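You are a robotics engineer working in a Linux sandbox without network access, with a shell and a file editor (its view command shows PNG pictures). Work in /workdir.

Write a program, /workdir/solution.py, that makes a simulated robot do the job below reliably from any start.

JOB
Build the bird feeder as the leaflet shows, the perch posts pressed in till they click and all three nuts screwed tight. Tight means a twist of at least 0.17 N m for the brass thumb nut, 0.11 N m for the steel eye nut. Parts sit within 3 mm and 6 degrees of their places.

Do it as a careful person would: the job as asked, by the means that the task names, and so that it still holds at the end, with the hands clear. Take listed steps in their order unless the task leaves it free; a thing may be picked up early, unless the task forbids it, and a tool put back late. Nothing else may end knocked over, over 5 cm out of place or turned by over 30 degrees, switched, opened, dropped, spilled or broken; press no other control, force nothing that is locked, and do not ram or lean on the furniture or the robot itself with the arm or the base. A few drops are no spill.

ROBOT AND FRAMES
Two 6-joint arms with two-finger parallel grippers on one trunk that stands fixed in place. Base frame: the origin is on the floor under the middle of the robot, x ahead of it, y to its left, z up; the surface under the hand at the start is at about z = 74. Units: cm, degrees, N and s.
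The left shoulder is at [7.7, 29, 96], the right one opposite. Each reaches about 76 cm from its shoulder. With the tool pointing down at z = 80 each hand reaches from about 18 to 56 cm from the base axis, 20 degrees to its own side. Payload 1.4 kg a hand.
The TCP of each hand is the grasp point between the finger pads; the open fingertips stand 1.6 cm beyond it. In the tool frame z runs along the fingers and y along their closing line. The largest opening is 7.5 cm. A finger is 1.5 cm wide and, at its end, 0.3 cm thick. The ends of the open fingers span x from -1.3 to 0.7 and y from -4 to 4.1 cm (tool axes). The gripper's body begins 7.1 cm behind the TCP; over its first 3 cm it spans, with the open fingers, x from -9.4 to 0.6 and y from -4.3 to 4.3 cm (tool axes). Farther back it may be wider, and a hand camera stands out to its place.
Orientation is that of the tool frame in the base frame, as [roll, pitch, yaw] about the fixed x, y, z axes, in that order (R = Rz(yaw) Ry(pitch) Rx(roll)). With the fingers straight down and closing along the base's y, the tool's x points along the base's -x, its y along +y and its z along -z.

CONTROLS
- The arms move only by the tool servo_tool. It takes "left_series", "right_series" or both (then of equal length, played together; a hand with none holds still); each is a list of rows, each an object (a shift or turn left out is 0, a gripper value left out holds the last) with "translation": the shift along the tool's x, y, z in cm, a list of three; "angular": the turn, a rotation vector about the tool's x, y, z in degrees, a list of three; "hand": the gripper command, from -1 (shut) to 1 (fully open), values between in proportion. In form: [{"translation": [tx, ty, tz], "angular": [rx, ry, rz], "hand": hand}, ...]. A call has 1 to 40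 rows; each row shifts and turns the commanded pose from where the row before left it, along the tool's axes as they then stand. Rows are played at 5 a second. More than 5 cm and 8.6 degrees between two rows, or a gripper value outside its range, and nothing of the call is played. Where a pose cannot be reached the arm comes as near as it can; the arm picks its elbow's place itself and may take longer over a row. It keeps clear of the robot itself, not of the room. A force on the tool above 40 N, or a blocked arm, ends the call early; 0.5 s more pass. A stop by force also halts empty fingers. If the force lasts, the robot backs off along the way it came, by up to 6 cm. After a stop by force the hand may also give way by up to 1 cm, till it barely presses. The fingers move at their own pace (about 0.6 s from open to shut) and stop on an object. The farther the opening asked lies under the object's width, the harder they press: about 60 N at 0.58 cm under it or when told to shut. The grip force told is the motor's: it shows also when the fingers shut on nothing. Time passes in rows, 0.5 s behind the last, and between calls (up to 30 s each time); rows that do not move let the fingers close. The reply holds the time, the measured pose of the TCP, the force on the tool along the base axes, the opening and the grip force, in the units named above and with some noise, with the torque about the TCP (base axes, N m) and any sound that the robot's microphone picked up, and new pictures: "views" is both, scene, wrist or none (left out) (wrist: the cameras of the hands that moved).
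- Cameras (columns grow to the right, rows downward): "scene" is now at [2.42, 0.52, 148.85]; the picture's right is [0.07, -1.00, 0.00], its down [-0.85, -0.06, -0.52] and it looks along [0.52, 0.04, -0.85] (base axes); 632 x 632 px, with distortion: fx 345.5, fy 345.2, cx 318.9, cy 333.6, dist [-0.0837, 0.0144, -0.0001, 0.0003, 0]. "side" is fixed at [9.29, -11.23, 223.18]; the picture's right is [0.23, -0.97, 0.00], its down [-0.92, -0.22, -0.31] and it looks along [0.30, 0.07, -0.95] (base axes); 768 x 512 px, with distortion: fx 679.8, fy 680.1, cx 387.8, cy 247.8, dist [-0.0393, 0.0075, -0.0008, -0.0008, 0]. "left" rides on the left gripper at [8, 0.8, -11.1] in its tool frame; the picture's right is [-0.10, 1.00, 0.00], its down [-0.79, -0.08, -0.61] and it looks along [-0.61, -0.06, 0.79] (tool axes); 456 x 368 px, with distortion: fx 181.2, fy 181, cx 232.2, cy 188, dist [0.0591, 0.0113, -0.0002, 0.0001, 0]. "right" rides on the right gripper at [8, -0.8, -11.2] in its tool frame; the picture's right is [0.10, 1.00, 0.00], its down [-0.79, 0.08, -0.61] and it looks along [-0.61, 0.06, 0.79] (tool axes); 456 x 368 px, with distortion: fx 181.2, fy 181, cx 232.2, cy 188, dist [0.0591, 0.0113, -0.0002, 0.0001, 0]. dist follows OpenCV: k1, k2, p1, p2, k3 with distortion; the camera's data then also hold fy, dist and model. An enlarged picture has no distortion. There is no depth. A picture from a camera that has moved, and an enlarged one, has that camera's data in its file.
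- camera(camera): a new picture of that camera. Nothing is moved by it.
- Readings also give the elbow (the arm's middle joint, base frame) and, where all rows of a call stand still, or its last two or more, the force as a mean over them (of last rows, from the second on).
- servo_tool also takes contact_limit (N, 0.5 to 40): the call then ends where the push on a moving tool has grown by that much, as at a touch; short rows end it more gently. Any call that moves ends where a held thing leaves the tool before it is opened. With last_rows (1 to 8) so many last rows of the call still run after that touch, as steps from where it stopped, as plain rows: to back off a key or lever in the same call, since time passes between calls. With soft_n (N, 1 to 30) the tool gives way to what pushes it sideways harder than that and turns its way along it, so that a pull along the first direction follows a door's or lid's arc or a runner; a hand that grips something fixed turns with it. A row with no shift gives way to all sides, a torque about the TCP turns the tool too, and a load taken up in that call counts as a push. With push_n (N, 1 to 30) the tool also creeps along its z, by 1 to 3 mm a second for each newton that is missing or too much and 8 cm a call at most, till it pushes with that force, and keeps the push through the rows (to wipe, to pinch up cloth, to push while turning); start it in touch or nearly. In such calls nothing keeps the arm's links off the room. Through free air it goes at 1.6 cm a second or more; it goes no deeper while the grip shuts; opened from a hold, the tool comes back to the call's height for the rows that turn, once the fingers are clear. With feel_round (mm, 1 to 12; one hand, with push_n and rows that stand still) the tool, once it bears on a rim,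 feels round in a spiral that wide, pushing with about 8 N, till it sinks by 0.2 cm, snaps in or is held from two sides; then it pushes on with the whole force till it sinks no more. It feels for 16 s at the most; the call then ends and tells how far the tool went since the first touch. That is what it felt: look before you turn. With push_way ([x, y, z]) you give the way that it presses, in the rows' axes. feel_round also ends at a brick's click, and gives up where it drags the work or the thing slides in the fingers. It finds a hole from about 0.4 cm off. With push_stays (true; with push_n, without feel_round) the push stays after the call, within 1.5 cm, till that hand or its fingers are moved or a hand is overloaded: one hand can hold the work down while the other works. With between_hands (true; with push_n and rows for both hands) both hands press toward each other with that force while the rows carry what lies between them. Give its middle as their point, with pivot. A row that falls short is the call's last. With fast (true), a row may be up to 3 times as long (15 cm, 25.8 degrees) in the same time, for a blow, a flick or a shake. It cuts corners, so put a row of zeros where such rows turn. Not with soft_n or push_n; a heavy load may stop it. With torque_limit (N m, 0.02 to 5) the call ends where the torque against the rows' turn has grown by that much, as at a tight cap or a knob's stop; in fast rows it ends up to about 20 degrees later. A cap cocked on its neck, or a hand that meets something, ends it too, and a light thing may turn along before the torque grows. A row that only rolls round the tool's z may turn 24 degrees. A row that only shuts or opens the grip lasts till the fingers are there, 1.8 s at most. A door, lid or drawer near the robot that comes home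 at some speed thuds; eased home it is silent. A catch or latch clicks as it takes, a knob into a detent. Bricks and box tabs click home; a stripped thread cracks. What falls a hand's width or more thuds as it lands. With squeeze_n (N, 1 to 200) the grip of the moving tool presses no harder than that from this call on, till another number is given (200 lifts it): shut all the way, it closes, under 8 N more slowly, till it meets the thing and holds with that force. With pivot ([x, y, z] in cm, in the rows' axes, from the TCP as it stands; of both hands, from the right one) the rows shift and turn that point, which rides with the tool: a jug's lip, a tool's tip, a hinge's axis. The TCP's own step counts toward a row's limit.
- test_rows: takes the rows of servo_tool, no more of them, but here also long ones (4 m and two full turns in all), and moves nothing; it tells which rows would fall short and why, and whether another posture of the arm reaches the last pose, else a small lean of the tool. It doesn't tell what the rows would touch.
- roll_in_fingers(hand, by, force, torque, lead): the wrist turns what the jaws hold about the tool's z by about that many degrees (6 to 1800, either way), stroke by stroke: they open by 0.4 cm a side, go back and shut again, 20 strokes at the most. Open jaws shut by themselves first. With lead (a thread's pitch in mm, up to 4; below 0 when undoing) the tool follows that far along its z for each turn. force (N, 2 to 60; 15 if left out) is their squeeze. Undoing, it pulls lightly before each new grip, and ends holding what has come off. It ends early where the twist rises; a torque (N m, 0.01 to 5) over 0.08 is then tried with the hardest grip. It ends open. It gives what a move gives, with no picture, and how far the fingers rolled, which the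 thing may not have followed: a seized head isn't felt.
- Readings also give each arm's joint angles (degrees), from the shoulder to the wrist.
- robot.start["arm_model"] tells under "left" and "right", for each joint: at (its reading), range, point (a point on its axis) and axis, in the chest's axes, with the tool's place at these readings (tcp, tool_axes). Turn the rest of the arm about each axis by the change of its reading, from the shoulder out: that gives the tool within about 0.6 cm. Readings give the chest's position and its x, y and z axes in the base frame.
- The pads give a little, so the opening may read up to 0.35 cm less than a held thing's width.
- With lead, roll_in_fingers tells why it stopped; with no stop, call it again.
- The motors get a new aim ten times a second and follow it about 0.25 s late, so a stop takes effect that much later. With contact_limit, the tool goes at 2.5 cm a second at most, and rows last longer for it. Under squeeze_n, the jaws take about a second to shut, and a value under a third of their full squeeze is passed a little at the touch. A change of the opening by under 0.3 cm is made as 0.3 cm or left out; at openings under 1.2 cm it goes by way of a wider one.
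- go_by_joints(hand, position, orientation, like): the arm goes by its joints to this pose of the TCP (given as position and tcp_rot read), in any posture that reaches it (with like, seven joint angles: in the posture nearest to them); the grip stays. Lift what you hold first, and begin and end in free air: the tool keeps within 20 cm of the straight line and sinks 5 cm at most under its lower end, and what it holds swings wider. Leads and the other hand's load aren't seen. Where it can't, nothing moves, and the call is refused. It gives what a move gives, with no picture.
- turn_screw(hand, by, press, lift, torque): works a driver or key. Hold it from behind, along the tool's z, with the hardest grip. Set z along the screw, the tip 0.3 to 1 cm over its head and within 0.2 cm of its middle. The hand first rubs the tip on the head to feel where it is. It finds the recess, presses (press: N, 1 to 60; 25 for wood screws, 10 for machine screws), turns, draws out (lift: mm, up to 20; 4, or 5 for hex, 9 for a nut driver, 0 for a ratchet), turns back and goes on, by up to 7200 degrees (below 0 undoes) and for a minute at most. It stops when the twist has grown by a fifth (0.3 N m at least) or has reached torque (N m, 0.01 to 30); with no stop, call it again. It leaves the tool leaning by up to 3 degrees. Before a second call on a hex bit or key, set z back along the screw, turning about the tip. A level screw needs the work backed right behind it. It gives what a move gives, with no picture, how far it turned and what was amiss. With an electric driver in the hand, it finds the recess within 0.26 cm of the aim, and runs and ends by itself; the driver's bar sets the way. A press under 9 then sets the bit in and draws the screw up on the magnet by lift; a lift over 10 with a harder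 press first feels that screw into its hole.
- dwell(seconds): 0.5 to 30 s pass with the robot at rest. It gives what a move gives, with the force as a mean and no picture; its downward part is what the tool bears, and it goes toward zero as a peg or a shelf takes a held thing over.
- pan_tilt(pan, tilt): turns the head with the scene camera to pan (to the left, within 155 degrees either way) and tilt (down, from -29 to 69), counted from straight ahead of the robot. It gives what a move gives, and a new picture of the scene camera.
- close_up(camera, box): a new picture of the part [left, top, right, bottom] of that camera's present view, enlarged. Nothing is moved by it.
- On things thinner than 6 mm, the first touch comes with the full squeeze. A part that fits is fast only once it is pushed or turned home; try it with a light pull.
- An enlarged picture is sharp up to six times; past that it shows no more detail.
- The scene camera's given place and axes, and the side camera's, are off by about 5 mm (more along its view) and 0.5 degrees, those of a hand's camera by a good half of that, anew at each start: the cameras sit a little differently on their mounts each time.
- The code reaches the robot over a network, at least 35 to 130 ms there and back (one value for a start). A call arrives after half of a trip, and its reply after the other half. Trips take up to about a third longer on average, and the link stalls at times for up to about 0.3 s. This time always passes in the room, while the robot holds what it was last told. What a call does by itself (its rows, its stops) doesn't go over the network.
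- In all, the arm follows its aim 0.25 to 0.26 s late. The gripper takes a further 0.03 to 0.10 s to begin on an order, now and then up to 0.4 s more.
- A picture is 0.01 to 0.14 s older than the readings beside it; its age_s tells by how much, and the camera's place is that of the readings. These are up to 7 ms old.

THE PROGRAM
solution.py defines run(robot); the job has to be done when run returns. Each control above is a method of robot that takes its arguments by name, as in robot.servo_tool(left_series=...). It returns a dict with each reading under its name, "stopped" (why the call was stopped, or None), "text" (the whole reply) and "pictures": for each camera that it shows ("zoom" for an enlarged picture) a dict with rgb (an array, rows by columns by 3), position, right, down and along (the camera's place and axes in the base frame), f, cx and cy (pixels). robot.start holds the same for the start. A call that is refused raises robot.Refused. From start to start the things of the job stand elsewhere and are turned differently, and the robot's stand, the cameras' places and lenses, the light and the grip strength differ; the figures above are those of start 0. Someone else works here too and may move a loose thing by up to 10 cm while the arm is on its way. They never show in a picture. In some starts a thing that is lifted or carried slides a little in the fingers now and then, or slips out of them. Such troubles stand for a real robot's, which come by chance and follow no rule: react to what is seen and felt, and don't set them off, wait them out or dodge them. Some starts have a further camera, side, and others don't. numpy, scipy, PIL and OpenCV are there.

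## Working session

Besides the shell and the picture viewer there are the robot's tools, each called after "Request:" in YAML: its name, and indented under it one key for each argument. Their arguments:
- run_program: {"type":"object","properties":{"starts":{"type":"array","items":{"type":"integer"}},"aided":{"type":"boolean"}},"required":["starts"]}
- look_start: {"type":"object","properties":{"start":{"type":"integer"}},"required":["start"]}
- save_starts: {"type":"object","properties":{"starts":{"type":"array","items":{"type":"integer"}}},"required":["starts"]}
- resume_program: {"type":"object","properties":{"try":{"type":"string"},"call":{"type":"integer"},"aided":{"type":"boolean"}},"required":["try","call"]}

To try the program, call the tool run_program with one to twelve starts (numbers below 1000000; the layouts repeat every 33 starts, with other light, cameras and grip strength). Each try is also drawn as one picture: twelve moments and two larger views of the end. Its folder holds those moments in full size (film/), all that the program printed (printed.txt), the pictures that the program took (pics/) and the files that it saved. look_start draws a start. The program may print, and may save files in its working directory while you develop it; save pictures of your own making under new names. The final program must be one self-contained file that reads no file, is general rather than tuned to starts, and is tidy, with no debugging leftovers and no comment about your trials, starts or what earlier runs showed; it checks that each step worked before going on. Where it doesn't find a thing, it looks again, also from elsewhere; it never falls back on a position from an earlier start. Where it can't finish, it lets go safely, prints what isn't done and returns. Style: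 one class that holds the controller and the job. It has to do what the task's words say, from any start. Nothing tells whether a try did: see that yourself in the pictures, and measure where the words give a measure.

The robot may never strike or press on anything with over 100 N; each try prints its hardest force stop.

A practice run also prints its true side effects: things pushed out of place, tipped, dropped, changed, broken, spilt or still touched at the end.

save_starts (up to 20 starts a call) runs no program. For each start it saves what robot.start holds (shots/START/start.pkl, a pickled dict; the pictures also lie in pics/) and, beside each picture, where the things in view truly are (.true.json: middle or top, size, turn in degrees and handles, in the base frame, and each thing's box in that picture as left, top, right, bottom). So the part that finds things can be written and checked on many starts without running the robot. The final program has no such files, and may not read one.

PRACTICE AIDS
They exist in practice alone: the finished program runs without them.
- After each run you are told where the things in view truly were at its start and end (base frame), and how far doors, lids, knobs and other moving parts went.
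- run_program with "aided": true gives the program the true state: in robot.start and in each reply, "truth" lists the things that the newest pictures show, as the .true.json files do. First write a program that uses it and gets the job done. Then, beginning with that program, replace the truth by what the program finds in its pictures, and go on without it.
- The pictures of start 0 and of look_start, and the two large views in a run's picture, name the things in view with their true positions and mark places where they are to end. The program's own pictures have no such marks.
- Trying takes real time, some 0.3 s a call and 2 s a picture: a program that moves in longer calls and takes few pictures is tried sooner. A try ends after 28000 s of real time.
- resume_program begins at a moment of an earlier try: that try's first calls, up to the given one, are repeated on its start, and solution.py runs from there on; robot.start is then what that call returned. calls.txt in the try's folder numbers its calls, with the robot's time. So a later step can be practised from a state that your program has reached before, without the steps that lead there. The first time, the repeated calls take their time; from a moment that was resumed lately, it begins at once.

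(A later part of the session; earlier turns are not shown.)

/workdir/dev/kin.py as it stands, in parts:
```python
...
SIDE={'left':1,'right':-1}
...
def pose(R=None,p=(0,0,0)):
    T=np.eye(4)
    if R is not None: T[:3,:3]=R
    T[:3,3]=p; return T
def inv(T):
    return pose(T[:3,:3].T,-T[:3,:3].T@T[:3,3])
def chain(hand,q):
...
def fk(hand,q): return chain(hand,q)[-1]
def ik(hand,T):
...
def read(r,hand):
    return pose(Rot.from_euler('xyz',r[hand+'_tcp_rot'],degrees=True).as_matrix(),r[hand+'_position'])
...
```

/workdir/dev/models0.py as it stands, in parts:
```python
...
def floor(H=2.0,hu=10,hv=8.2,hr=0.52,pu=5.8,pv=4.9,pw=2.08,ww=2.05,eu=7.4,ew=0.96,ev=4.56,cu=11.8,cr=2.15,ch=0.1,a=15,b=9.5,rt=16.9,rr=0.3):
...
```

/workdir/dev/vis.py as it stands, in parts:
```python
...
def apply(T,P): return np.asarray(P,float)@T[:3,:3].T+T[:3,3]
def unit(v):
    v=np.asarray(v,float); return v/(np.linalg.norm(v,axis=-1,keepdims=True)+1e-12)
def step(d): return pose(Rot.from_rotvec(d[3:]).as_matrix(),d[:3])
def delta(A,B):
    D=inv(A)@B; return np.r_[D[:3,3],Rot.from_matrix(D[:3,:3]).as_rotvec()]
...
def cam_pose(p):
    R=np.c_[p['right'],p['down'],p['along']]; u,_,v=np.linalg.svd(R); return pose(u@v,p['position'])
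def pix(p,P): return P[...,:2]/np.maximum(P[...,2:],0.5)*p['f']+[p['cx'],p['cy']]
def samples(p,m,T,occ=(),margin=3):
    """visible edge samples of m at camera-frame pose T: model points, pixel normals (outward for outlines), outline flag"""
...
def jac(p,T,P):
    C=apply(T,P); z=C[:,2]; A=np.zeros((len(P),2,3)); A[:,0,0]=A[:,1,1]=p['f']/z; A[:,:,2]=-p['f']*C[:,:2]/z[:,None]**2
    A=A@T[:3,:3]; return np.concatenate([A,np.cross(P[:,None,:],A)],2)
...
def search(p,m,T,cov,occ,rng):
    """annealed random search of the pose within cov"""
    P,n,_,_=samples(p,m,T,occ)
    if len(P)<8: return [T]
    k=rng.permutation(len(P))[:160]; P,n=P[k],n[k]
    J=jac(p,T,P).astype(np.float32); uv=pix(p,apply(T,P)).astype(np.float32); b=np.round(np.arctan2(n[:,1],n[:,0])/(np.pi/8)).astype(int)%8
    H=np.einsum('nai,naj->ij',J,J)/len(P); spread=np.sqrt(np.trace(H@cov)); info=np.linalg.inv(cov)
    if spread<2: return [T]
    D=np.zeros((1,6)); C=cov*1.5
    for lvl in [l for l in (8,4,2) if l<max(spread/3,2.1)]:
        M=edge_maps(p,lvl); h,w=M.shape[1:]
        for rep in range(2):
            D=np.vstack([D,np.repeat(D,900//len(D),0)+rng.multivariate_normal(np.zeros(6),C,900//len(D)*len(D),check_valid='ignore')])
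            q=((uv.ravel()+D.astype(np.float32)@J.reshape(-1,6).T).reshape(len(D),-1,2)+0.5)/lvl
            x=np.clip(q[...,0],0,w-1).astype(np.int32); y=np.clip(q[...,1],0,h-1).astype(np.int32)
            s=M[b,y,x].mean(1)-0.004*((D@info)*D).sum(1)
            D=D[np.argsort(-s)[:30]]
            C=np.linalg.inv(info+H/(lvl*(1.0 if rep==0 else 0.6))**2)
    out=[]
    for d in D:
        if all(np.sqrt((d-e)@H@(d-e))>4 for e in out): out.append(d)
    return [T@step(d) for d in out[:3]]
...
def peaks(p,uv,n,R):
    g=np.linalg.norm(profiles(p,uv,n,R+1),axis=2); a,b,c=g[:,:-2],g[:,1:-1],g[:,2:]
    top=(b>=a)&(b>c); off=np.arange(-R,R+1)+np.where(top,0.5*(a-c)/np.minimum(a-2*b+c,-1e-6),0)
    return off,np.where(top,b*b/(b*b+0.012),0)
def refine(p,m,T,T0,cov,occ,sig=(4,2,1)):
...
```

View /workdir/tmp/a.png

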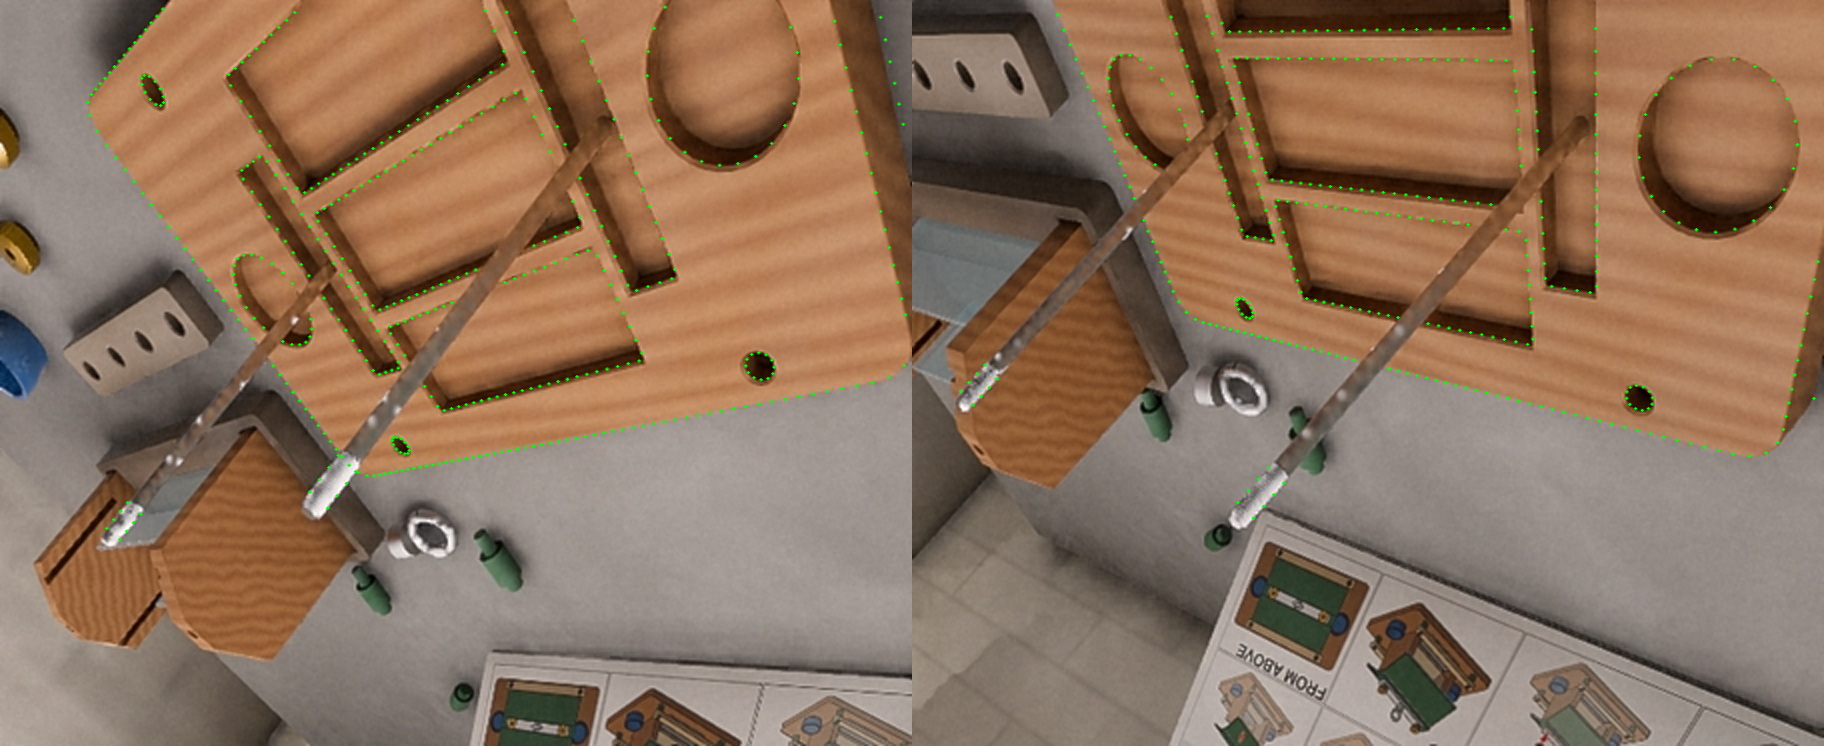

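```bash
cd /workdir; cat > dev/dims.py <<'E'
from vis import *
def fit_dims(fn,dims,free,views,sigs=(3,2,2,1,1,1),verbose=True):
    """views: dicts with pic,T,occ,(cov,T0)"""
    dims=dict(dims)
    for sg in sigs:
        m=fn(**dims); alt=[]
        for k in free:
            for eps in(1e-4,-1e-4):
                a=fn(**{**dims,k:dims[k]+eps})
                if len(a['E'])==len(m['E']): break
            alt.append((a['E']-m['E'])/eps)
        A=np.eye(len(free))/0.3**2; b=np.zeros(len(free)); back=[]; sc=[]
        for v in views:
            p=v['pic']; T=v['T']; P,n,_,i=samples(p,m,T,v['occ'])
            if len(P)<8: back.append(None); continue
            J6=jac(p,T,P); J=np.einsum('na,nai->ni',n,J6); E=m['E'][i]; side=unit(np.cross(E[:,3:6],unit(E[:,:3]-inv(T)[:3,3])))
            K=np.stack([((a[i,:3]+side*a[i,12:13])*J[:,:3]).sum(1) for a in alt],1)
            off,g=peaks(p,pix(p,apply(T,P)),n,int(3*sg+1)); w=g*np.exp(-0.5*(off/sg)**2); W=w.sum(1); y=(w*off).sum(1)/(W+1e-9); wt=W/(W+.25)*min(1,100/len(P))
            info=np.linalg.inv(v['prior']) if 'prior' in v else np.eye(6)*1e-3; e=delta(v['T0'],T) if 'prior' in v else np.zeros(6)
            H=np.linalg.inv((J.T*wt)@J+info); B=(J.T*wt)@K; r=J.T@(wt*y)-info@e
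            A+=(K.T*wt)@K-B.T@H@B; b+=K.T@(wt*y)-B.T@H@r; back.append((H,B,r)); sc.append(w.max(1).mean())
        x=np.linalg.solve(A,b)
        for k,d in zip(free,x): dims[k]+=d
        for v,q in zip(views,back):
            if q: v['T']=v['T']@step(q[0]@(q[2]-q[1]@x))
    sd=np.sqrt(np.diag(np.linalg.inv(A)))
    if verbose: print('score %.2f'%np.mean(sc),' '.join('%s=%.3f(%.3f)'%(k,dims[k],s) for k,s in zip(free,sd)))
    return dims
E
cat > tmp/cal2.py <<'E'
import sys,pickle,time,inspect; sys.path.insert(0,'dev')
from kin import *; from models0 import *; from dims import *
V=pickle.load(open('tmp/cal.pkl','rb'))
d={k:v.default for k,v in inspect.signature(floor).parameters.items()}
d['H']=1.8; d['rt']=16.9
for v in V: v['T']=v['T']@pose(None,(0,0,.2))
d=fit_dims(floor,d,[k for k in d if k not in('hu','rt')],V,sigs=(3,2,2,1.5,1,1,1,1))
m=floor(**d)
for v in V:
    v['T'],v['cov'],v['sc'],_=refine(v['pic'],m,v['T'],v['T'],np.eye(6),v['occ'],sig=(1,1))
    v['pic']={k:v['pic'][k] for k in('rgb','f','cx','cy')}
pickle.dump(V,open('tmp/cal2.pkl','wb'))
E
python3 tmp/cal2.py
cat > tmp/cal3.py <<'E'
import sys,pickle,time; sys.path.insert(0,'dev')
from kin import *; from vis import *
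from scipy.optimize import least_squares
np.set_printoptions(precision=2,suppress=True,linewidth=200)
V=pickle.load(open('tmp/cal2.pkl','rb'))
def torque(h,q):
    F=chain(h,q); pts=[(1,[0,0,13],1.3),(2,[-4,0,12],.9),(3,[0,0,5],.45),(4,[0,0,2],.4),(5,[0,0,6],.7)]
    ax=[(0,2),(1,1),(2,1),(3,1),(4,0),(5,2)]; s=SIDE[h]; sg=[-s,1,1,1,-s,-s]; t=np.zeros(6)
    for j,(k,a) in enumerate(ax):
        for l,c,mm in pts:
            if l>=k: t[j]+=sg[j]*F[k][:3,a]@np.cross(apply(F[l],c)-F[k][:3,3],[0,0,-9.81*mm])/100
    return t
for mode in ('off','off+sag','off+sag+base','all+play'):
  print(mode)
  for s in (1,3,4,10):
    for h in SIDE:
        D=[v for v in V if v['s']==s and v['cam']==h]
        tools=[read(v['r'],h) for v in D]; Q=np.array([ik(h,T) for T in tools]); tq=np.array([torque(h,q) for q in Q])
        X=inv(tools[0])@D[0]['C']; dirn=np.sign(np.diff(np.vstack([[-95,-25,115,80,90,0],Q]),axis=0))
        def res(x,raw=False):
            R=[]
            for v,q,t,dr in zip(D,Q,tq,dirn):
                qq=q+x[:6]
                if mode!='off': qq=qq+t*x[12:18]
                if mode=='all+play': qq=qq+x[24:30]*dr+x[30:36]*np.tanh(t/0.1)
                tool=fk(h,qq)
                F=v['F']@step(np.r_[x[18:21],np.radians(x[21:24])]*([1,1,1,1,1,1] if 'base' in mode or 'all' in mode else [0,0,0,0,0,1]))
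                Xc=X@step(np.r_[x[6:9],np.radians(x[9:12])])
                meas=F@inv(v['T'])@inv(Xc); d=delta(tool,meas); R.append(np.r_[d[:3],np.degrees(d[3:])])
            R=np.array(R)
            return R if raw else np.r_[(R/[.05,.05,.05,.15,.15,.15]).ravel(),x/np.r_[[3]*6,[.3]*3,[.3]*3,[2]*6,[.5]*3,[.5]*3,[.5]*12]]
        r=least_squares(res,np.zeros(36),loss='soft_l1'); x=r.x
        print(s,h[0],'rms',res(x,True).std(0),'off',x[:6],'he',x[6:12],*(['sag',x[13:17]] if mode!='off' else []),*(['base',x[18:24]] if 'base' in mode else []),*(['dir',x[24:30],'g',x[31:35]] if 'all' in mode else []))
E
python3 tmp/cal3.py
```

```text
score 0.82 H=1.698(0.009) hv=8.201(0.005) hr=0.521(0.003) pu=5.814(0.003) pv=4.901(0.003) pw=2.125(0.002) ww=2.077(0.002) eu=7.397(0.003) ew=0.981(0.002) ev=4.570(0.004) cu=11.796(0.005) cr=2.183(0.003) ch=0.066(0.004) a=15.004(0.006) b=9.502(0.004) rr=0.301(0.003)
off
1 l rms [0.16 0.28 0.23 0.15 0.18 0.16] off [-1.66  2.21 -2.81  5.12 -0.55 -2.84] he [-0.19 -0.57  0.39  0.17  0.06  0.16]
1 r rms [0.19 0.19 0.17 0.11 0.17 0.1 ] off [-0.27  1.84 -2.56  3.78  2.32 -0.86] he [ 0.03 -0.54  0.84  0.37  0.03  0.01]
3 l rms [0.2  0.23 0.15 0.19 0.18 0.12] off [ 1.55 -0.75  2.19 -4.24  0.56 -2.68] he [-0.03  0.37 -0.75 -0.23 -0.2  -0.12]
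3 r rms [0.15 0.11 0.13 0.25 0.22 0.24] off [ 0.62 -0.32  1.73 -1.73  1.12 -2.84] he [ 0.25  0.06 -0.51 -0.07  0.08  0.01]
4 l rms [0.34 0.4  0.3  0.15 0.17 0.21] off [ 0.27  2.82 -4.02  5.47  2.69 -4.45] he [ 0.02 -0.71  0.96  0.23 -0.21 -0.15]
4 r rms [0.23 0.22 0.19 0.14 0.16 0.17] off [-0.89  2.13 -2.57  4.32 -0.07 -1.3 ] he [-0.06 -0.24  0.91 -0.03  0.29  0.24]
10 l rms [0.11 0.12 0.09 0.19 0.16 0.17] off [ 0.82  0.13  0.58 -0.99  1.71 -0.37] he [ 0.29  0.04  0.15 -0.03  0.24  0.08]
10 r rms [0.08 0.11 0.09 0.16 0.13 0.18] off [ 0.53 -0.2   0.81 -1.09  0.21 -3.32] he [ 0.5   0.09 -0.2  -0.47 -0.16 -0.27]
off+sag
1 l rms [0.11 0.19 0.11 0.18 0.29 0.25] off [-1.5   2.87 -7.41  5.03 -0.47 -2.52] he [-0.15 -0.53  0.36  0.15  0.15  0.22] sag [-0.11  0.85 -0.08  0.07]
1 r rms [0.12 0.14 0.11 0.15 0.18 0.14] off [-0.12  2.11 -8.78  4.11  2.48 -0.48] he [-0.01 -0.64  0.92  0.27  0.08  0.03] sag [-0.01  1.07  0.22 -0.06]
3 l rms [0.19 0.18 0.09 0.17 0.17 0.12] off [ 1.44 -1.69  3.12 -4.16  0.38 -2.74] he [-0.04  0.26 -0.59 -0.19 -0.15 -0.08] sag [ 0.1  -0.18  0.47  1.08]
3 r rms [0.11 0.09 0.12 0.21 0.21 0.24] off [ 0.7  -0.49 -2.18 -1.45  1.2  -2.67] he [ 0.23  0.02 -0.4  -0.12  0.12  0.03] sag [ 0.02  0.71 -0.1  -0.68]
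4 l rms [0.22 0.3  0.23 0.27 0.29 0.22] off [  0.27   3.45 -14.6    5.66   2.63  -4.39] he [ 0.02 -0.56  0.88  0.21 -0.17 -0.08] sag [-0.07  2.02 -1.3  -0.4 ]
4 r rms [0.18 0.13 0.14 0.2  0.17 0.22] off [-0.89  2.75 -7.86  4.46 -0.03 -1.13] he [-0.05 -0.2   0.86 -0.01  0.35  0.22] sag [-0.06  0.94 -0.32 -0.22]
10 l rms [0.11 0.1  0.09 0.16 0.14 0.19] off [ 0.85 -0.33 -1.83 -0.81  1.76 -0.28] he [ 0.3  -0.01  0.21 -0.03  0.23  0.07] sag [ 0.07  0.42 -0.07 -0.02]
10 r rms [0.09 0.11 0.07 0.16 0.13 0.18] off [ 0.52 -0.52  0.12 -1.05  0.21 -3.33] he [ 0.5   0.06 -0.15 -0.48 -0.16 -0.26] sag [0.04 0.12 0.14 0.09]
off+sag+base
1 l rms [0.05 0.05 0.03 0.1  0.08 0.12] off [-0.72  0.3   0.33  4.35 -0.94 -2.71] he [-0.06 -0.07 -0.18  0.12  0.08  0.11] sag [ 0.03 -0.06  0.47  1.58] base [-0.23 -1.82  0.09 -0.69 -0.06  0.11]
1 r rms [0.06 0.04 0.05 0.07 0.1  0.1 ] off [ 0.4  -0.4   0.43  3.29  2.29 -0.75] he [ 0.07 -0.1   0.42  0.29  0.05  0.01] sag [ 0.03 -0.12  0.62  0.52] base [ 0.37 -1.21  0.55 -0.1   0.06 -0.11]
3 l rms [0.05 0.05 0.03 0.09 0.09 0.13] off [ 0.34  0.18 -0.15 -3.12  0.09 -2.19] he [-0.01 -0.1  -0.14 -0.15 -0.15 -0.08] sag [0.04 0.03 0.28 1.44] base [ 0.09  0.95 -0.27 -0.7  -0.21 -0.2 ]
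3 r rms [0.06 0.04 0.04 0.07 0.1  0.09] off [ 0.07  0.15  1.28 -0.63  0.28 -2.15] he [ 0.14 -0.08 -0.36 -0.16  0.1   0.02] sag [ 0.04 -0.13  0.53  0.63] base [ 0.08 -0.46 -0.25 -1.41  0.25 -0.12]
4 l rms [0.06 0.08 0.05 0.1  0.09 0.09] off [ 0.65  0.32  0.78  4.51  2.18 -3.86] he [ 0.09 -0.12  0.31  0.18 -0.21 -0.13] sag [ 0.02 -0.17  0.41  0.97] base [-0.34 -2.03  0.16 -0.93 -0.27  0.02]
4 r rms [0.06 0.06 0.06 0.11 0.11 0.12] off [-0.4   0.57 -0.46  3.53 -0.52 -0.84] he [-0.04  0.07  0.58 -0.09  0.29  0.18] sag [0.01 0.1  0.24 0.79] base [ 0.11 -1.57 -0.07 -0.78  0.17 -0.22]
10 l rms [0.04 0.05 0.03 0.08 0.07 0.09] off [ 0.39  0.62 -0.12 -0.52  1.32  0.19] he [ 0.34 -0.15  0.32 -0.02  0.24  0.09] sag [0.03 0.02 0.28 1.25] base [-0.13 -0.2  -0.53 -1.06 -0.12  0.01]
10 r rms [0.07 0.05 0.04 0.11 0.07 0.11] off [-0.03  0.3  -0.38 -0.74 -0.32 -2.9 ] he [ 0.45 -0.01 -0.08 -0.53 -0.16 -0.29] sag [0.03 0.05 0.47 0.59] base [-0.    0.06 -0.26 -0.79  0.17  0.03]
all+play
1 l rms [0.04 0.04 0.03 0.07 0.06 0.1 ] off [-0.75  0.37 -0.37  4.14 -0.88 -2.73] he [-0.06 -0.08 -0.17  0.15  0.07  0.1 ] sag [0.03 0.06 0.25 0.43] dir [-0.03 -0.03 -0.02 -0.02 -0.04 -0.06] g [ 0.01 -0.01  0.28  0.23]
1 r rms [0.05 0.04 0.04 0.07 0.06 0.08] off [ 0.39 -0.42  0.81  3.    2.27 -0.71] he [ 0.08 -0.14  0.45  0.28  0.04  0.  ] sag [ 0.05 -0.16  0.4   0.32] dir [-0.04 -0.05  0.01  0.01 -0.07 -0.06] g [-0.01  0.02  0.16  0.01]
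3 l rms [0.05 0.05 0.03 0.09 0.07 0.1 ] off [ 0.34  0.19 -0.24 -3.08  0.12 -2.2 ] he [-0.01 -0.1  -0.15 -0.13 -0.15 -0.08] sag [0.04 0.04 0.26 0.75] dir [-0.02  0.    0.01 -0.01 -0.03 -0.08] g [ 0.01 -0.01  0.02  0.14]
3 r rms [0.05 0.04 0.04 0.06 0.08 0.07] off [ 0.06  0.12  1.   -0.69  0.25 -2.16] he [ 0.14 -0.1  -0.34 -0.16  0.1   0.02] sag [ 0.05 -0.08  0.31  0.69] dir [-0.02 -0.04  0.   -0.01 -0.01 -0.05] g [ 0.    0.03  0.09 -0.  ]
4 l rms [0.05 0.06 0.04 0.11 0.08 0.08] off [ 0.71  0.22  1.06  4.46  2.2  -3.85] he [ 0.09 -0.09  0.27  0.17 -0.19 -0.13] sag [ 0.02 -0.19  0.47  0.53] dir [-0.07 -0.03 -0.05 -0.01  0.   -0.01] g [ 0.01  0.03 -0.02  0.15]
4 r rms [0.06 0.06 0.05 0.09 0.08 0.12] off [-0.4   0.26 -0.47  3.52 -0.52 -0.87] he [-0.04  0.06  0.59 -0.09  0.28  0.18] sag [ 0.04  0.11  0.26 -0.2 ] dir [ 0.05 -0.05 -0.   -0.01 -0.03 -0.03] g [ 0.01 -0.01  0.09  0.21]
10 l rms [0.04 0.05 0.03 0.07 0.07 0.08] off [ 0.39  0.56 -0.08 -0.58  1.33  0.19] he [ 0.33 -0.15  0.32 -0.02  0.24  0.08] sag [0.04 0.01 0.25 1.31] dir [ 0.01 -0.01 -0.01 -0.01 -0.04 -0.03] g [ 0.02 -0.    0.09 -0.05]
10 r rms [0.07 0.04 0.03 0.09 0.08 0.1 ] off [ 0.01  0.21 -0.65 -0.75 -0.26 -2.9 ] he [ 0.45 -0.01 -0.07 -0.52 -0.16 -0.28] sag [ 0.05  0.1   0.29 -0.33] dir [-0.01 -0.04  0.02 -0.   -0.07 -0.07] g [ 0.01 -0.02  0.1   0.12]
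```

```bash
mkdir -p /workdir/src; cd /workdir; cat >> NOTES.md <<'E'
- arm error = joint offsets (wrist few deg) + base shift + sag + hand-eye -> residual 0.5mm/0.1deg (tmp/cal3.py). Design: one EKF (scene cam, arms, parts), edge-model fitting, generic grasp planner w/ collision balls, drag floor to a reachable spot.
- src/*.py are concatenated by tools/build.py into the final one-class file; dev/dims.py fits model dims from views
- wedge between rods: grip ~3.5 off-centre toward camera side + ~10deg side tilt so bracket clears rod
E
cat > src/00_head.py <<'E'
"""Builds the bird feeder of the leaflet with two arms.

Every part has an edge model that is fitted to enlarged pictures.  One Kalman filter joins these
fits: it holds the poses of the parts and cameras and the errors of both arms' readings.  A planner
picks hand, grip and path for each part, and each step is checked by sight and touch.
Lengths are in cm, forces in N; angles are in degrees, but radians inside six-vectors.
"""
import itertools

import cv2
import numpy as np
from scipy.spatial import ConvexHull
from scipy.spatial.transform import Rotation

TABLE = 74.0
SIDE = {'left': 1, 'right': -1}
JOINT_LOW = np.array([-148.0, -88, 2, -88, 2, -118])
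JOINT_HIGH = np.array([173.0, 118, 175, 88, 178, 118])
UP = np.array([0.0, 0, 1])
DEG = np.pi / 180


# ---------------------------------------------------------------- poses

def unit(v):
    v = np.asarray(v, float)
    return v / (np.linalg.norm(v, axis=-1, keepdims=True) + 1e-12)


def shift(x=0.0, y=0.0, z=0.0):
    T = np.eye(4)
    T[:3, 3] = x, y, z
    return T


def turn(axis, degrees):
    """Pose, or array of poses, turned about the axis 0, 1 or 2."""
    a = np.asarray(degrees, float) * DEG
    T = np.zeros(a.shape + (4, 4))
    i, j = (axis + 1) % 3, (axis + 2) % 3
    T[..., axis, axis] = T[..., 3, 3] = 1
    T[..., i, i] = T[..., j, j] = np.cos(a)
    T[..., j, i] = np.sin(a)
    T[..., i, j] = -np.sin(a)
    return T


def frame(R, p):
    T = np.eye(4)
    T[:3, :3], T[:3, 3] = R, p
    return T


def inv(T):
    return frame(T[:3, :3].T, -T[:3, :3].T @ T[:3, 3])


def apply(T, P):
    return np.asarray(P, float) @ T[:3, :3].T + T[:3, 3]


def step(d):
    """The pose that a six-vector (shift, rotation vector) stands for."""
    return frame(cv2.Rodrigues(np.array(d[3:], float))[0], d[:3])


def delta(A, B):
    """The six-vector from pose A to pose B, in A's axes."""
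    D = inv(A) @ B
    return np.r_[D[:3, 3], Rotation.from_matrix(D[:3, :3]).as_rotvec()]


def apart(A, B):
    """Distance and angle between two poses."""
    d = delta(A, B)
    return np.linalg.norm(d[:3]), np.linalg.norm(d[3:]) / DEG


def adjoint(T):
    R = T[:3, :3]
    return np.block([[R, np.cross(T[:3, 3], R.T).T], [np.zeros((3, 3)), R]])


def spread(place, angle):
    """Covariance of a six-vector from its standard deviations (one or three each)."""
    return np.diag(np.r_[np.ones(3) * place, np.ones(3) * angle * DEG] ** 2)


def heading(v):
    return np.arctan2(v[1], v[0]) / DEG


def tilt(T):
    return np.arccos(np.clip(T[2, 2], -1, 1)) / DEG


def straight(A, B, length=4.0, angle=7.0):
    """Poses on the straight way from A (left out) to B."""
    far, turned = apart(A, B)
    n = max(1, int(np.ceil(max(far / length, turned / angle))))
    d = delta(A, B)
    return [A @ step(d * k / n) for k in range(1, n + 1)]


# ---------------------------------------------------------------- the arm

def links(hand, q):
    """Frames of an arm's six links and of its tool, for one set of joint angles or many."""
    q, s = np.asarray(q, float), SIDE[hand]
    F = [shift(6, 30 * s, 96) @ turn(2, -s * q[..., 0])]
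    F.append(F[-1] @ shift(2, 0, 0) @ turn(1, q[..., 1]))
    F.append(F[-1] @ shift(0, 0, 26.4) @ turn(1, q[..., 2]))
    F.append(F[-1] @ shift(-6, 0, 24.5) @ turn(1, q[..., 3]))
    F.append(F[-1] @ shift(0, 0, 7.4) @ turn(0, s * (90 - q[..., 4])))
    F.append(F[-1] @ turn(2, -s * q[..., 5]))
    F.append(F[-1] @ shift(4.39, 0, 16.63))
    return F


def joint_angles(hand, T):
    """Joint angles for one tool pose or many; nan beyond the arm's length."""
    s = SIDE[hand]
    wrist = (T @ [-4.39, 0, -16.63, 1])[..., :3] - [6, 30 * s, 96]
    swing = np.arctan2(wrist[..., 1], wrist[..., 0])
    local = turn(2, -swing / DEG) @ T
    pitch = (np.arctan2(local[..., 0, 2], local[..., 2, 2]) + 1) % (2 * np.pi) - 1
    side = np.arcsin(np.clip(-local[..., 1, 2], -1, 1))
    out = np.hypot(wrist[..., 0], wrist[..., 1]) - 2 - 7.4 * np.sin(pitch)
    high = wrist[..., 2] - 7.4 * np.cos(pitch)
    upper, fore = 26.4, np.hypot(24.5, 6)
    cosine = (out ** 2 + high ** 2 - upper ** 2 - fore ** 2) / (2 * upper * fore)
    bend = np.arccos(np.where(np.abs(cosine) <= 1, cosine, np.nan))
    shoulder = np.arctan2(out, high) - np.arctan2(fore * np.sin(bend), upper + fore * np.cos(bend))
    elbow = bend + np.arctan2(6, 24.5)
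    rest = turn(0, -side / DEG) @ turn(1, -pitch / DEG) @ local
    roll = np.arctan2(rest[..., 1, 0], rest[..., 0, 0])
    return np.stack([-s * swing, shoulder, elbow, pitch - shoulder - elbow,
                     np.pi / 2 - s * side, -s * roll], -1) / DEG


def joint_room(q):
    """Degrees left to the nearest joint stop or to the stretched elbow; negative beyond them."""
    low = np.maximum(JOINT_LOW, [-148, -88, 22, -88, 15, -118])
    high = np.minimum(JOINT_HIGH, [173, 118, 165, 88, 165, 118])
    return np.nan_to_num(np.minimum(q - low, high - q).min(-1), nan=-99)


def joint_twists(hand, F):
    """What one degree of each joint does, as columns of six-vectors in the base frame."""
    s = SIDE[hand]
    axes = [-s * F[0][:3, 2], F[1][:3, 1], F[2][:3, 1], F[3][:3, 1], -s * F[4][:3, 0], -s * F[5][:3, 2]]
    return np.array([np.r_[np.cross(f[:3, 3], a), a] for f, a in zip(F, axes)]).T * DEG


def joint_loads(hand, F):
    """Torque of the arm's own weight on each joint, N m."""
    twists, load = joint_twists(hand, F) / DEG, np.zeros(6)
    for link, middle, mass in ((1, (0, 0, 13), 1.3), (2, (-4, 0, 12), 0.9), (3, (0, 0, 5), 0.45),
                               (4, (0, 0, 2), 0.4), (5, (0, 0, 6), 0.7)):
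        weight = -0.0981 * mass * UP
        load[:link + 1] += (np.r_[weight, np.cross(apply(F[link], middle), weight)] @ twists)[:link + 1]
    return load

E
cat > src/10_shapes.py <<'E'

# ---------------------------------------------------------------- shapes
# A shape has edges, which pictures are fitted to, and convex solids, which hide and block things.
# An edge sample is: point, tangent, the normals of its two faces, and a radius if it is instead
# the axis of a round body, whose outline then lies that far to one side.

def circle(radius, centre=(0, 0), corners=24):
    a = np.arange(corners) * 2 * np.pi / corners
    return np.c_[np.cos(a), np.sin(a)] * radius + centre


def rectangle(a, b, radius=0.0, centre=(0, 0)):
    corners = []
    for k, (sx, sy) in enumerate(((1, 1), (-1, 1), (-1, -1), (1, -1))):
        for t in (90 * k + np.linspace(0, 90, 4 if radius else 1)) * DEG:
            corners.append([sx * (a - radius) + radius * np.cos(t), sy * (b - radius) + radius * np.sin(t)])
    return np.array(corners) + centre


def extrude(outline, low, high):
    return np.array([[*p, z] for p in outline for z in (low, high)], float)


def box(x, y, z):
    return np.array(list(itertools.product(x, y, z)), float)


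def hull(points, count=14):
    """The main planes round some points, as rows (outward normal, offset)."""
    H = ConvexHull(points)
    a, b, c = points[H.simplices.T]
    planes = []
    for e in H.equations[np.argsort(-np.linalg.norm(np.cross(b - a, c - a), axis=1))]:
        if not any(e[:3] @ p[:3] > 0.97 for p in planes):
            planes.append(np.r_[e[:3], -(points @ e[:3]).max()])
    return np.array((planes + [planes[0]] * count)[:count])


def moved_solids(T, solids, grow=0.0):
    normals = solids[..., :3] @ T[:3, :3].T
    return np.concatenate([normals, (solids[..., 3] - normals @ T[:3, 3] - grow)[..., None]], -1)


def line(a, b, face1, face2, gap, radius=0.0):
    a, b = np.asarray(a, float), np.asarray(b, float)
    n = max(1, int(round(np.linalg.norm(b - a) / gap)))
    return [np.r_[a + (b - a) * t, unit(b - a), unit(face1), unit(face2), radius] for t in (np.arange(n) + 0.5) / n]


def rim(outline, z, gap, up=1, hole=False):
    """The edge round a top face (a bottom face with up = -1) or round a hole in it."""
    return [e for a, b in zip(outline, np.roll(outline, -1, 0))
            for e in line([*a, z], [*b, z], up * UP, np.array([b[1] - a[1], a[0] - b[0], 0]) * (-1 if hole else 1), gap)]


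def prism(outline, low, high, gap, bottom=True):
    outline = np.asarray(outline, float)
    sides = np.roll(outline, -1, 0) - outline
    faces = unit(np.c_[sides[:, 1], -sides[:, 0], np.zeros(len(sides))])
    edges = rim(outline, high, gap) + (rim(outline, low, gap, -1) if bottom else [])
    for k, p in enumerate(outline):
        if faces[k] @ faces[k - 1] < 0.85:
            edges += line([*p, low], [*p, high], faces[k - 1], faces[k], gap)
    return edges


def tube(a, b, radius, gap):
    return line(a, b, np.zeros(3), np.zeros(3), gap, radius) + line(a, b, np.zeros(3), np.zeros(3), gap, -radius)


def moved_edges(T, edges):
    E = np.array(edges)
    return list(np.c_[apply(T, E[:, :3]), (E[:, 3:12].reshape(-1, 3) @ T[:3, :3].T).reshape(-1, 9), E[:, 12]])


def make_shape(edges, solids, colour=None, shrink=0.06):
    """Solids are given by their corners; they hide their own edges only from `shrink` inside on."""
    solids = [np.asarray(s, float) for s in solids]
    edges = np.array(edges)
    corners = np.vstack(solids)
    return dict(edges=edges, solids=np.array([hull(s) for s in solids]), corners=corners, colour=colour,
                shrink=shrink, middle=(corners.min(0) + corners.max(0)) / 2,
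                bounds=np.array([box(*zip(s.min(0), s.max(0))) for s in solids]))


ALONG_X = frame([[0, 0, 1], [1, 0, 0], [0, 1, 0]], np.zeros(3))   # turns a y-z profile into a bar along x


def floor_shape(top=1.7, rod=7.4, rod_top=16.9):
    z = top - 0.07
    edges = prism(rectangle(15, 9.5, 1.2), 0, top, 0.5) + rim(rectangle(5.81, 2.08), z, 0.5, hole=True)
    solids = [extrude(rectangle(15, 9.5, 1.2), 0, top)]
    for s in (1, -1):
        for hole in (rectangle(5.81, 2.12, 0, (0, 4.9 * s)), rectangle(0.98, 4.57, 0, (rod * s, 0)),
                     circle(2.18, (11.8 * s, 0)), circle(0.52, (10 * s, 8.2), 12), circle(0.52, (10 * s, -8.2), 12)):
            edges += rim(hole, z, 0.5, hole=True)
        edges += tube((rod * s, 0, rod_top - 1.8), (rod * s, 0, rod_top - 0.2), 0.3, 0.2)
        solids.append(extrude(circle(0.34, (rod * s, 0), 8), top, rod_top))
    return make_shape(edges, solids, 'wood', 0.15)


def pan_shape(a=5.7, b=2.0, high=1.8, corner=0.4):
    walls = [box((-a, a), (s * b, s * (b - 0.1)), (0, high)) for s in (1, -1)]
    walls += [box((s * a, s * (a - 0.1)), (-b, b), (0, high)) for s in (1, -1)]
    return make_shape(prism(rectangle(a, b, corner), 0, high, 0.3),
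                      walls + [box((-a, a), (-b, b), (0, 0.12))], 'steel', 0.03)


def wedge_shape(a=5.7, b=1.95, side=1.6, high=3.6, ridge=0.1):
    profile = [(-b, 0), (b, 0), (b, side), (ridge, high), (-ridge, high), (-b, side)]
    return make_shape(moved_edges(ALONG_X, prism(profile, -a, a, 0.3)),
                      [apply(ALONG_X, extrude(profile, -a, a))], 'pale')


def stack_shape(pieces, colour, gap, extra=()):
    """Round pieces (radius, from, to) along the z axis."""
    edges = list(extra)
    for r, low, high in pieces:
        edges += tube((0, 0, low), (0, 0, high), r, gap)
        for z, up in ((low, -1), (high, 1)):
            if not any(R > r and a - 0.01 <= z <= b + 0.01 for R, a, b in pieces):
                edges += rim(circle(r, corners=int(np.clip(5 * r / gap, 12, 36))), z, gap, up)
    return make_shape(edges, [extrude(circle(r, corners=12), low, high) for r, low, high in pieces], colour)


def post_shape(foot=0.49, body=0.8, pin=0.4, low=1.0, high=3.0, top=4.0):
    return stack_shape([(foot, 0, low), (body, low, high), (pin, high, top)], 'green', 0.15)


def cup_shape(foot=2.1, outer=2.4, inner=2.15, ledge=0.8, high=3.0):
    shape = stack_shape([(foot, 0, ledge), (outer, ledge, high)], 'blue', 0.3,
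                        rim(circle(inner, corners=36), high, 0.4, hole=True))
    return shape


def thumb_shape(outer=1.2, high=1.0, hole=0.3):
    return stack_shape([(outer, 0, high)], 'brass', 0.15, rim(circle(hole, corners=12), high, 0.2, hole=True))


def eye_shape(collar=0.8, high=1.1, centre=2.4, ring=1.15, wire=0.3):
    points = np.insert(circle(ring, (0, centre)), 1, 0, 1)
    edges = prism(circle(collar), 0, high, 0.2) + tube((0, 0, 0), (0, 0, high), collar, 0.15)
    for a, b in zip(points, np.roll(points, -1, 0)):
        edges += tube(a, b, wire, 0.3)
    ball = wire * np.vstack([np.eye(3), -np.eye(3), unit(box((-1, 1), (-1, 1), (-1, 1)))])
    solids = [np.vstack([points[k] + ball, points[(k + 3) % 24] + ball]) for k in range(0, 24, 3)]
    return make_shape(edges, solids + [extrude(circle(collar, corners=12), 0, high)], 'steel', 0.1)


def strip_shape(a, b, high, corner, holes, radius, colour, stud=None, sunk=0.07):
    """A flat bar with holes along it and perhaps a stud (radius, top) in its middle."""
    edges, solids = prism(rectangle(a, b, corner), 0, high, 0.3), [extrude(rectangle(a, b, corner), 0, high)]
    for x in holes:
        edges += rim(circle(radius, (x, 0), 16), high - sunk, 0.2, hole=True)
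    if stud:
        edges += tube((0, 0, high), (0, 0, stud[1]), stud[0], 0.2)
        solids.append(extrude(circle(stud[0], corners=8), high, stud[1]))
    return make_shape(edges, solids, colour, 0.1)


def rail_shape(a=11.3, b=0.9, high=1.0, corner=0.4, hole=10.0, radius=0.47):
    return strip_shape(a, b, high, corner, (hole, -hole), radius, 'pale')


def bar_shape(a=9.0, b=1.0, high=0.6, corner=0.4, hole=7.4, radius=0.38, stud=0.3, top=1.6):
    return strip_shape(a, b, high, corner, (hole, -hole), radius, 'steel', (stud, top))


def holder_shape(a=7.6, b=1.5, high=1.6, corner=0.4, pitch=4.0, radius=0.56):
    return strip_shape(a, b, high, corner, pitch * np.array([-1.5, -0.5, 0.5, 1.5]), radius, 'drab')


def end_shape(a=0.9, b=4.5, eave=10.5, high=12.5, ridge=1.0, groove=2.8, wide=0.22, stop=2.5, deep=0.5, bore=0.38):
    """Its two grooves face +x."""
    profile = [(-b, 0), (b, 0), (b, eave), (ridge, high), (-ridge, high), (-b, eave)]
    edges = moved_edges(ALONG_X, prism(profile, -a, a, 0.4)) + rim(circle(bore, corners=12), high - 0.05, 0.2, hole=True)
    for y, s in itertools.product((groove, -groove), (1, -1)):
        edges += line((a, y + s * wide, stop), (a, y + s * wide, eave + 0.6), (1, 0, 0), (0, -s, 0), 0.4)
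    return make_shape(edges, [apply(ALONG_X, extrude(profile, -a, a))], 'wood', 0.1)


def pane_shape(a=6.9, b=0.15, high=7.6):
    return make_shape(prism(rectangle(a, b), 0, high, 0.3), [box((-a, a), (-b, b), (0, high))], 'glass', 0.04)


def roof_shape(a=10.5, b=7.2, ridge=1.1, top=5.5, under=3.6, neck=4.2, eave=0.45, foot=6.97, hole=7.4, radius=0.4):
    beam = [(-ridge, under), (ridge, under), (ridge, top), (-ridge, top)]
    slope = np.array([(ridge, neck - 0.55), (foot, 0), (b, eave), (ridge, neck)])
    edges, solids = prism(beam, -a, a, 0.4), [extrude(beam, -a, a)]
    for profile in (slope, slope[::-1] * [-1, 1]):
        edges += prism(profile, -a, a, 0.5)
        solids.append(extrude(profile, -a, a))
    edges = moved_edges(ALONG_X, edges)
    for x in (hole, -hole):
        edges += rim(circle(radius, (x, 0), 16), top - 0.05, 0.2, hole=True)
    return make_shape(edges, [apply(ALONG_X, s) for s in solids], 'green', 0.08)


def rack_shape(a=12.3, b=5.3, high=2.0, corner=0.6):
    return make_shape(prism(rectangle(a, b, corner), 0, high, 0.4), [extrude(rectangle(a, b, corner), 0, high)], 'drab')

E
cat > src/20_fit.py <<'E'

# ---------------------------------------------------------------- fitting shapes to pictures
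# Poses here are those of a thing in the camera's frame; pictures are free of distortion.

def camera_pose(picture):
    u, _, v = np.linalg.svd(np.c_[picture['right'], picture['down'], picture['along']])
    return frame(u @ v, picture['position'])


def pixels(picture, P):
    ray = P[..., :2] / np.maximum(P[..., 2:], 0.5)
    if 'dist' in picture:
        r2 = np.minimum((ray ** 2).sum(-1, keepdims=True), 4)
        ray = ray * (1 + picture['dist'][0] * r2 + picture['dist'][1] * r2 ** 2)
    return ray * picture['f'] + [picture['cx'], picture['cy']]


def hidden(P, solids):
    """Which points have a solid between them and the origin."""
    if not len(solids) or not len(P):
        return np.zeros(len(P), bool)
    S = solids.astype(np.float32)
    rate = (P.astype(np.float32) @ S[..., :3].reshape(-1, 3).T).reshape(len(P), *S.shape[:2])
    rate[np.abs(rate) < 1e-6] = 1e-6
    t = -S[..., 3] / rate
    enter, leave = np.where(rate < 0, t, -np.inf).max(2), np.where(rate > 0, t, np.inf).min(2)
    return ((enter < leave) & (enter < 1) & (leave > 0)).any(1)


def visible_edges(picture, shape, T, others):
    """Edge points in sight, their normals in the picture, which are on the outline, and their rows."""
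    E = shape['edges']
    sight = unit(E[:, :3] - inv(T)[:3, 3])
    across = unit(np.cross(E[:, 3:6], sight))
    P = E[:, :3] + across * E[:, 12:]
    facing = -np.einsum('nfk,nk->nf', E[:, 6:12].reshape(-1, 2, 3), sight)
    round_body = E[:, 12] != 0
    C = apply(T, P)
    uv = pixels(picture, C)
    size = np.array(picture['rgb'].shape[1::-1])
    i = np.flatnonzero((round_body | (facing.max(1) > 0.08)) & (C[:, 2] > 2) & (uv > 3).all(1) & (uv < size - 4).all(1)
                       & (np.abs((E[:, 3:6] * sight).sum(1)) < 0.97))
    i = i[~hidden(C[i], np.concatenate([moved_solids(T, shape['solids'], -shape['shrink']), others]))]
    outward = across[i] * np.sign(E[i, 12:] + ((E[i, 6:9] + E[i, 9:12]) * across[i]).sum(1, keepdims=True))
    along = unit(pixels(picture, apply(T, P[i] + 0.01 * E[i, 3:6])) - uv[i])
    normals = along[:, ::-1] * [-1, 1]
    normals *= np.where((normals * (pixels(picture, apply(T, P[i] + 0.01 * outward)) - uv[i])).sum(1) < 0, -1, 1)[:, None]
    return P[i], normals, (round_body | (facing.min(1) < 0))[i], i


def pixel_rates(picture, T, P):
    """How the points' pixels move with the six-vector of the pose."""
    C = apply(T, P)
    A = np.zeros((len(P), 2, 3))
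    A[:, 0, 0] = A[:, 1, 1] = picture['f'] / C[:, 2]
    A[:, :, 2] = -picture['f'] * C[:, :2] / C[:, 2:] ** 2
    A = A @ T[:3, :3]
    return np.concatenate([A, np.cross(P[:, None], A)], 2)


def tones(picture):
    """Log brightness, red against blue, and green against both."""
    if 'tones' not in picture:
        g = np.log(cv2.GaussianBlur(picture['rgb'].astype(np.float32), (0, 0), 0.7) + 25)
        picture['tones'] = np.dstack([g.mean(2), 1.5 * (g[..., 0] - g[..., 2]), 2 * g[..., 1] - g[..., 0] - g[..., 2]])
    return picture['tones']


def edge_maps(picture, level):
    """Edge strength (0 to 1) for eight directions, in a picture made `level` times smaller."""
    if level not in picture:
        small = cv2.resize(tones(picture), None, fx=1 / level, fy=1 / level, interpolation=cv2.INTER_AREA)
        gx, gy = cv2.Sobel(small, cv2.CV_32F, 1, 0) / 4, cv2.Sobel(small, cv2.CV_32F, 0, 1) / 4
        a, b = (gx * gx - gy * gy).sum(2), 2 * (gx * gy).sum(2)
        power = [np.maximum(a * float(np.cos(t)) + b * float(np.sin(t)), 0) for t in np.arange(8) * np.pi / 4]
        picture[level] = np.array([cv2.GaussianBlur(e / (e + 0.02), (0, 0), 0.8) for e in power])
    return picture[level]


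def rough_poses(picture, shape, T, cov, others, rng):
    """The few best poses within the covariance, by an annealed random search."""
    P, normals = visible_edges(picture, shape, T, others)[:2]
    if len(P) < 8:
        return [T]
    some = rng.permutation(len(P))[:160]
    P, normals = P[some], normals[some]
    J = pixel_rates(picture, T, P)
    H = np.einsum('nai,naj->ij', J, J) / len(P)
    doubt = np.sqrt(np.trace(H @ cov))
    if doubt < 2:
        return [T]
    uv = pixels(picture, apply(T, P))
    way = np.round(np.arctan2(normals[:, 1], normals[:, 0]) * 8 / np.pi).astype(int) % 8
    prior, best, scatter = np.linalg.inv(cov), np.zeros((1, 6)), 1.5 * cov
    for level in [n for n in (8, 4, 2) if n < max(doubt / 3, 2.1)]:
        maps = edge_maps(picture, level)
        for narrow in (1.0, 0.6):
            tried = np.repeat(best, 900 // len(best), 0)
            tried = np.vstack([best, tried + rng.multivariate_normal(np.zeros(6), scatter, len(tried), check_valid='ignore')])
            at = ((uv.ravel() + tried @ J.reshape(-1, 6).T).reshape(len(tried), -1, 2) + 0.5) / level
            at = np.clip(at, 0, np.array(maps.shape[:0:-1]) - 1).astype(np.int32)
            score = maps[way, at[..., 1], at[..., 0]].mean(1) - 0.004 * ((tried @ prior) * tried).sum(1)
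            best = tried[np.argsort(-score)[:30]]
            scatter = np.linalg.inv(prior + H / (level * narrow) ** 2)
    distinct = []
    for d in best:
        if all((d - e) @ H @ (d - e) > 16 for e in distinct):
            distinct.append(d)
    return [T @ step(d) for d in distinct[:3]] + [T]


def sample(image, uv):
    uv = uv.astype(np.float32)
    return cv2.remap(image, uv[..., 0], uv[..., 1], cv2.INTER_LINEAR, borderMode=cv2.BORDER_REPLICATE)


def edge_peaks(picture, uv, normals, reach):
    """Offsets and strengths (0 to 1) of the edges that cross each normal."""
    across = normals[:, None] * np.arange(-reach - 2, reach + 3)[:, None]
    along = normals[:, ::-1] * [-1, 1]
    strip = sum(sample(tones(picture), (uv + along * k)[:, None] + across) for k in (-1.5, 0, 1.5)) / 3
    g = np.linalg.norm(strip[:, 2:] - strip[:, :-2], axis=2)
    a, b, c = g[:, :-2], g[:, 1:-1], g[:, 2:]
    peak = (b >= a) & (b > c)
    offsets = np.arange(-reach, reach + 1) + np.where(peak, 0.5 * (a - c) / np.minimum(a - 2 * b + c, -1e-6), 0)
    return offsets, np.where(peak, b * b / (b * b + 0.012), 0)


def refine_pose(picture, shape, T, expected, cov, others, widths=(4, 2, 1)):
    """Draws the edges onto the picture's.  Gives the pose, how well it fits, and what the picture
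    alone says about it (information matrix and vector)."""
    prior = np.linalg.inv(cov)
    for width in widths:
        P, normals, outline, _ = visible_edges(picture, shape, T, others)
        if len(P) < 8:
            return dict(pose=T, score=0.0, count=len(P), seen=0.0)
        C = apply(T, P)
        J = np.einsum('na,nai->ni', normals, pixel_rates(picture, T, P))
        fuzz = max(1.0, 0.02 * picture['f'] / np.median(C[:, 2]))
        width = max(width, fuzz)
        offsets, strength = edge_peaks(picture, pixels(picture, C), normals, int(3 * width + 1))
        d, off = np.zeros(6), delta(expected, T)
        for _ in range(6):
            w = strength * np.exp(-0.5 * ((offsets - (J @ d)[:, None]) / width) ** 2)
            total = w.sum(1)
            aim = (w * offsets).sum(1) / (total + 1e-9)
            weight = min(1, 40 / len(P)) / (0.6 * width) ** 2 * total / (total + 0.25)
            H, b = (J.T * weight) @ J, J.T @ (weight * aim)
            d = np.linalg.solve(H + prior, b - prior @ off)
        T = T @ step(d)
    off = delta(expected, T)
    return dict(pose=T, score=w.max(1).mean(), count=len(P), info=H, pull=b - H @ d, odd=off @ prior @ off,
                seen=len(P) / len(shape['edges']))


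def fit_pose(picture, shape, T, cov, others, rng):
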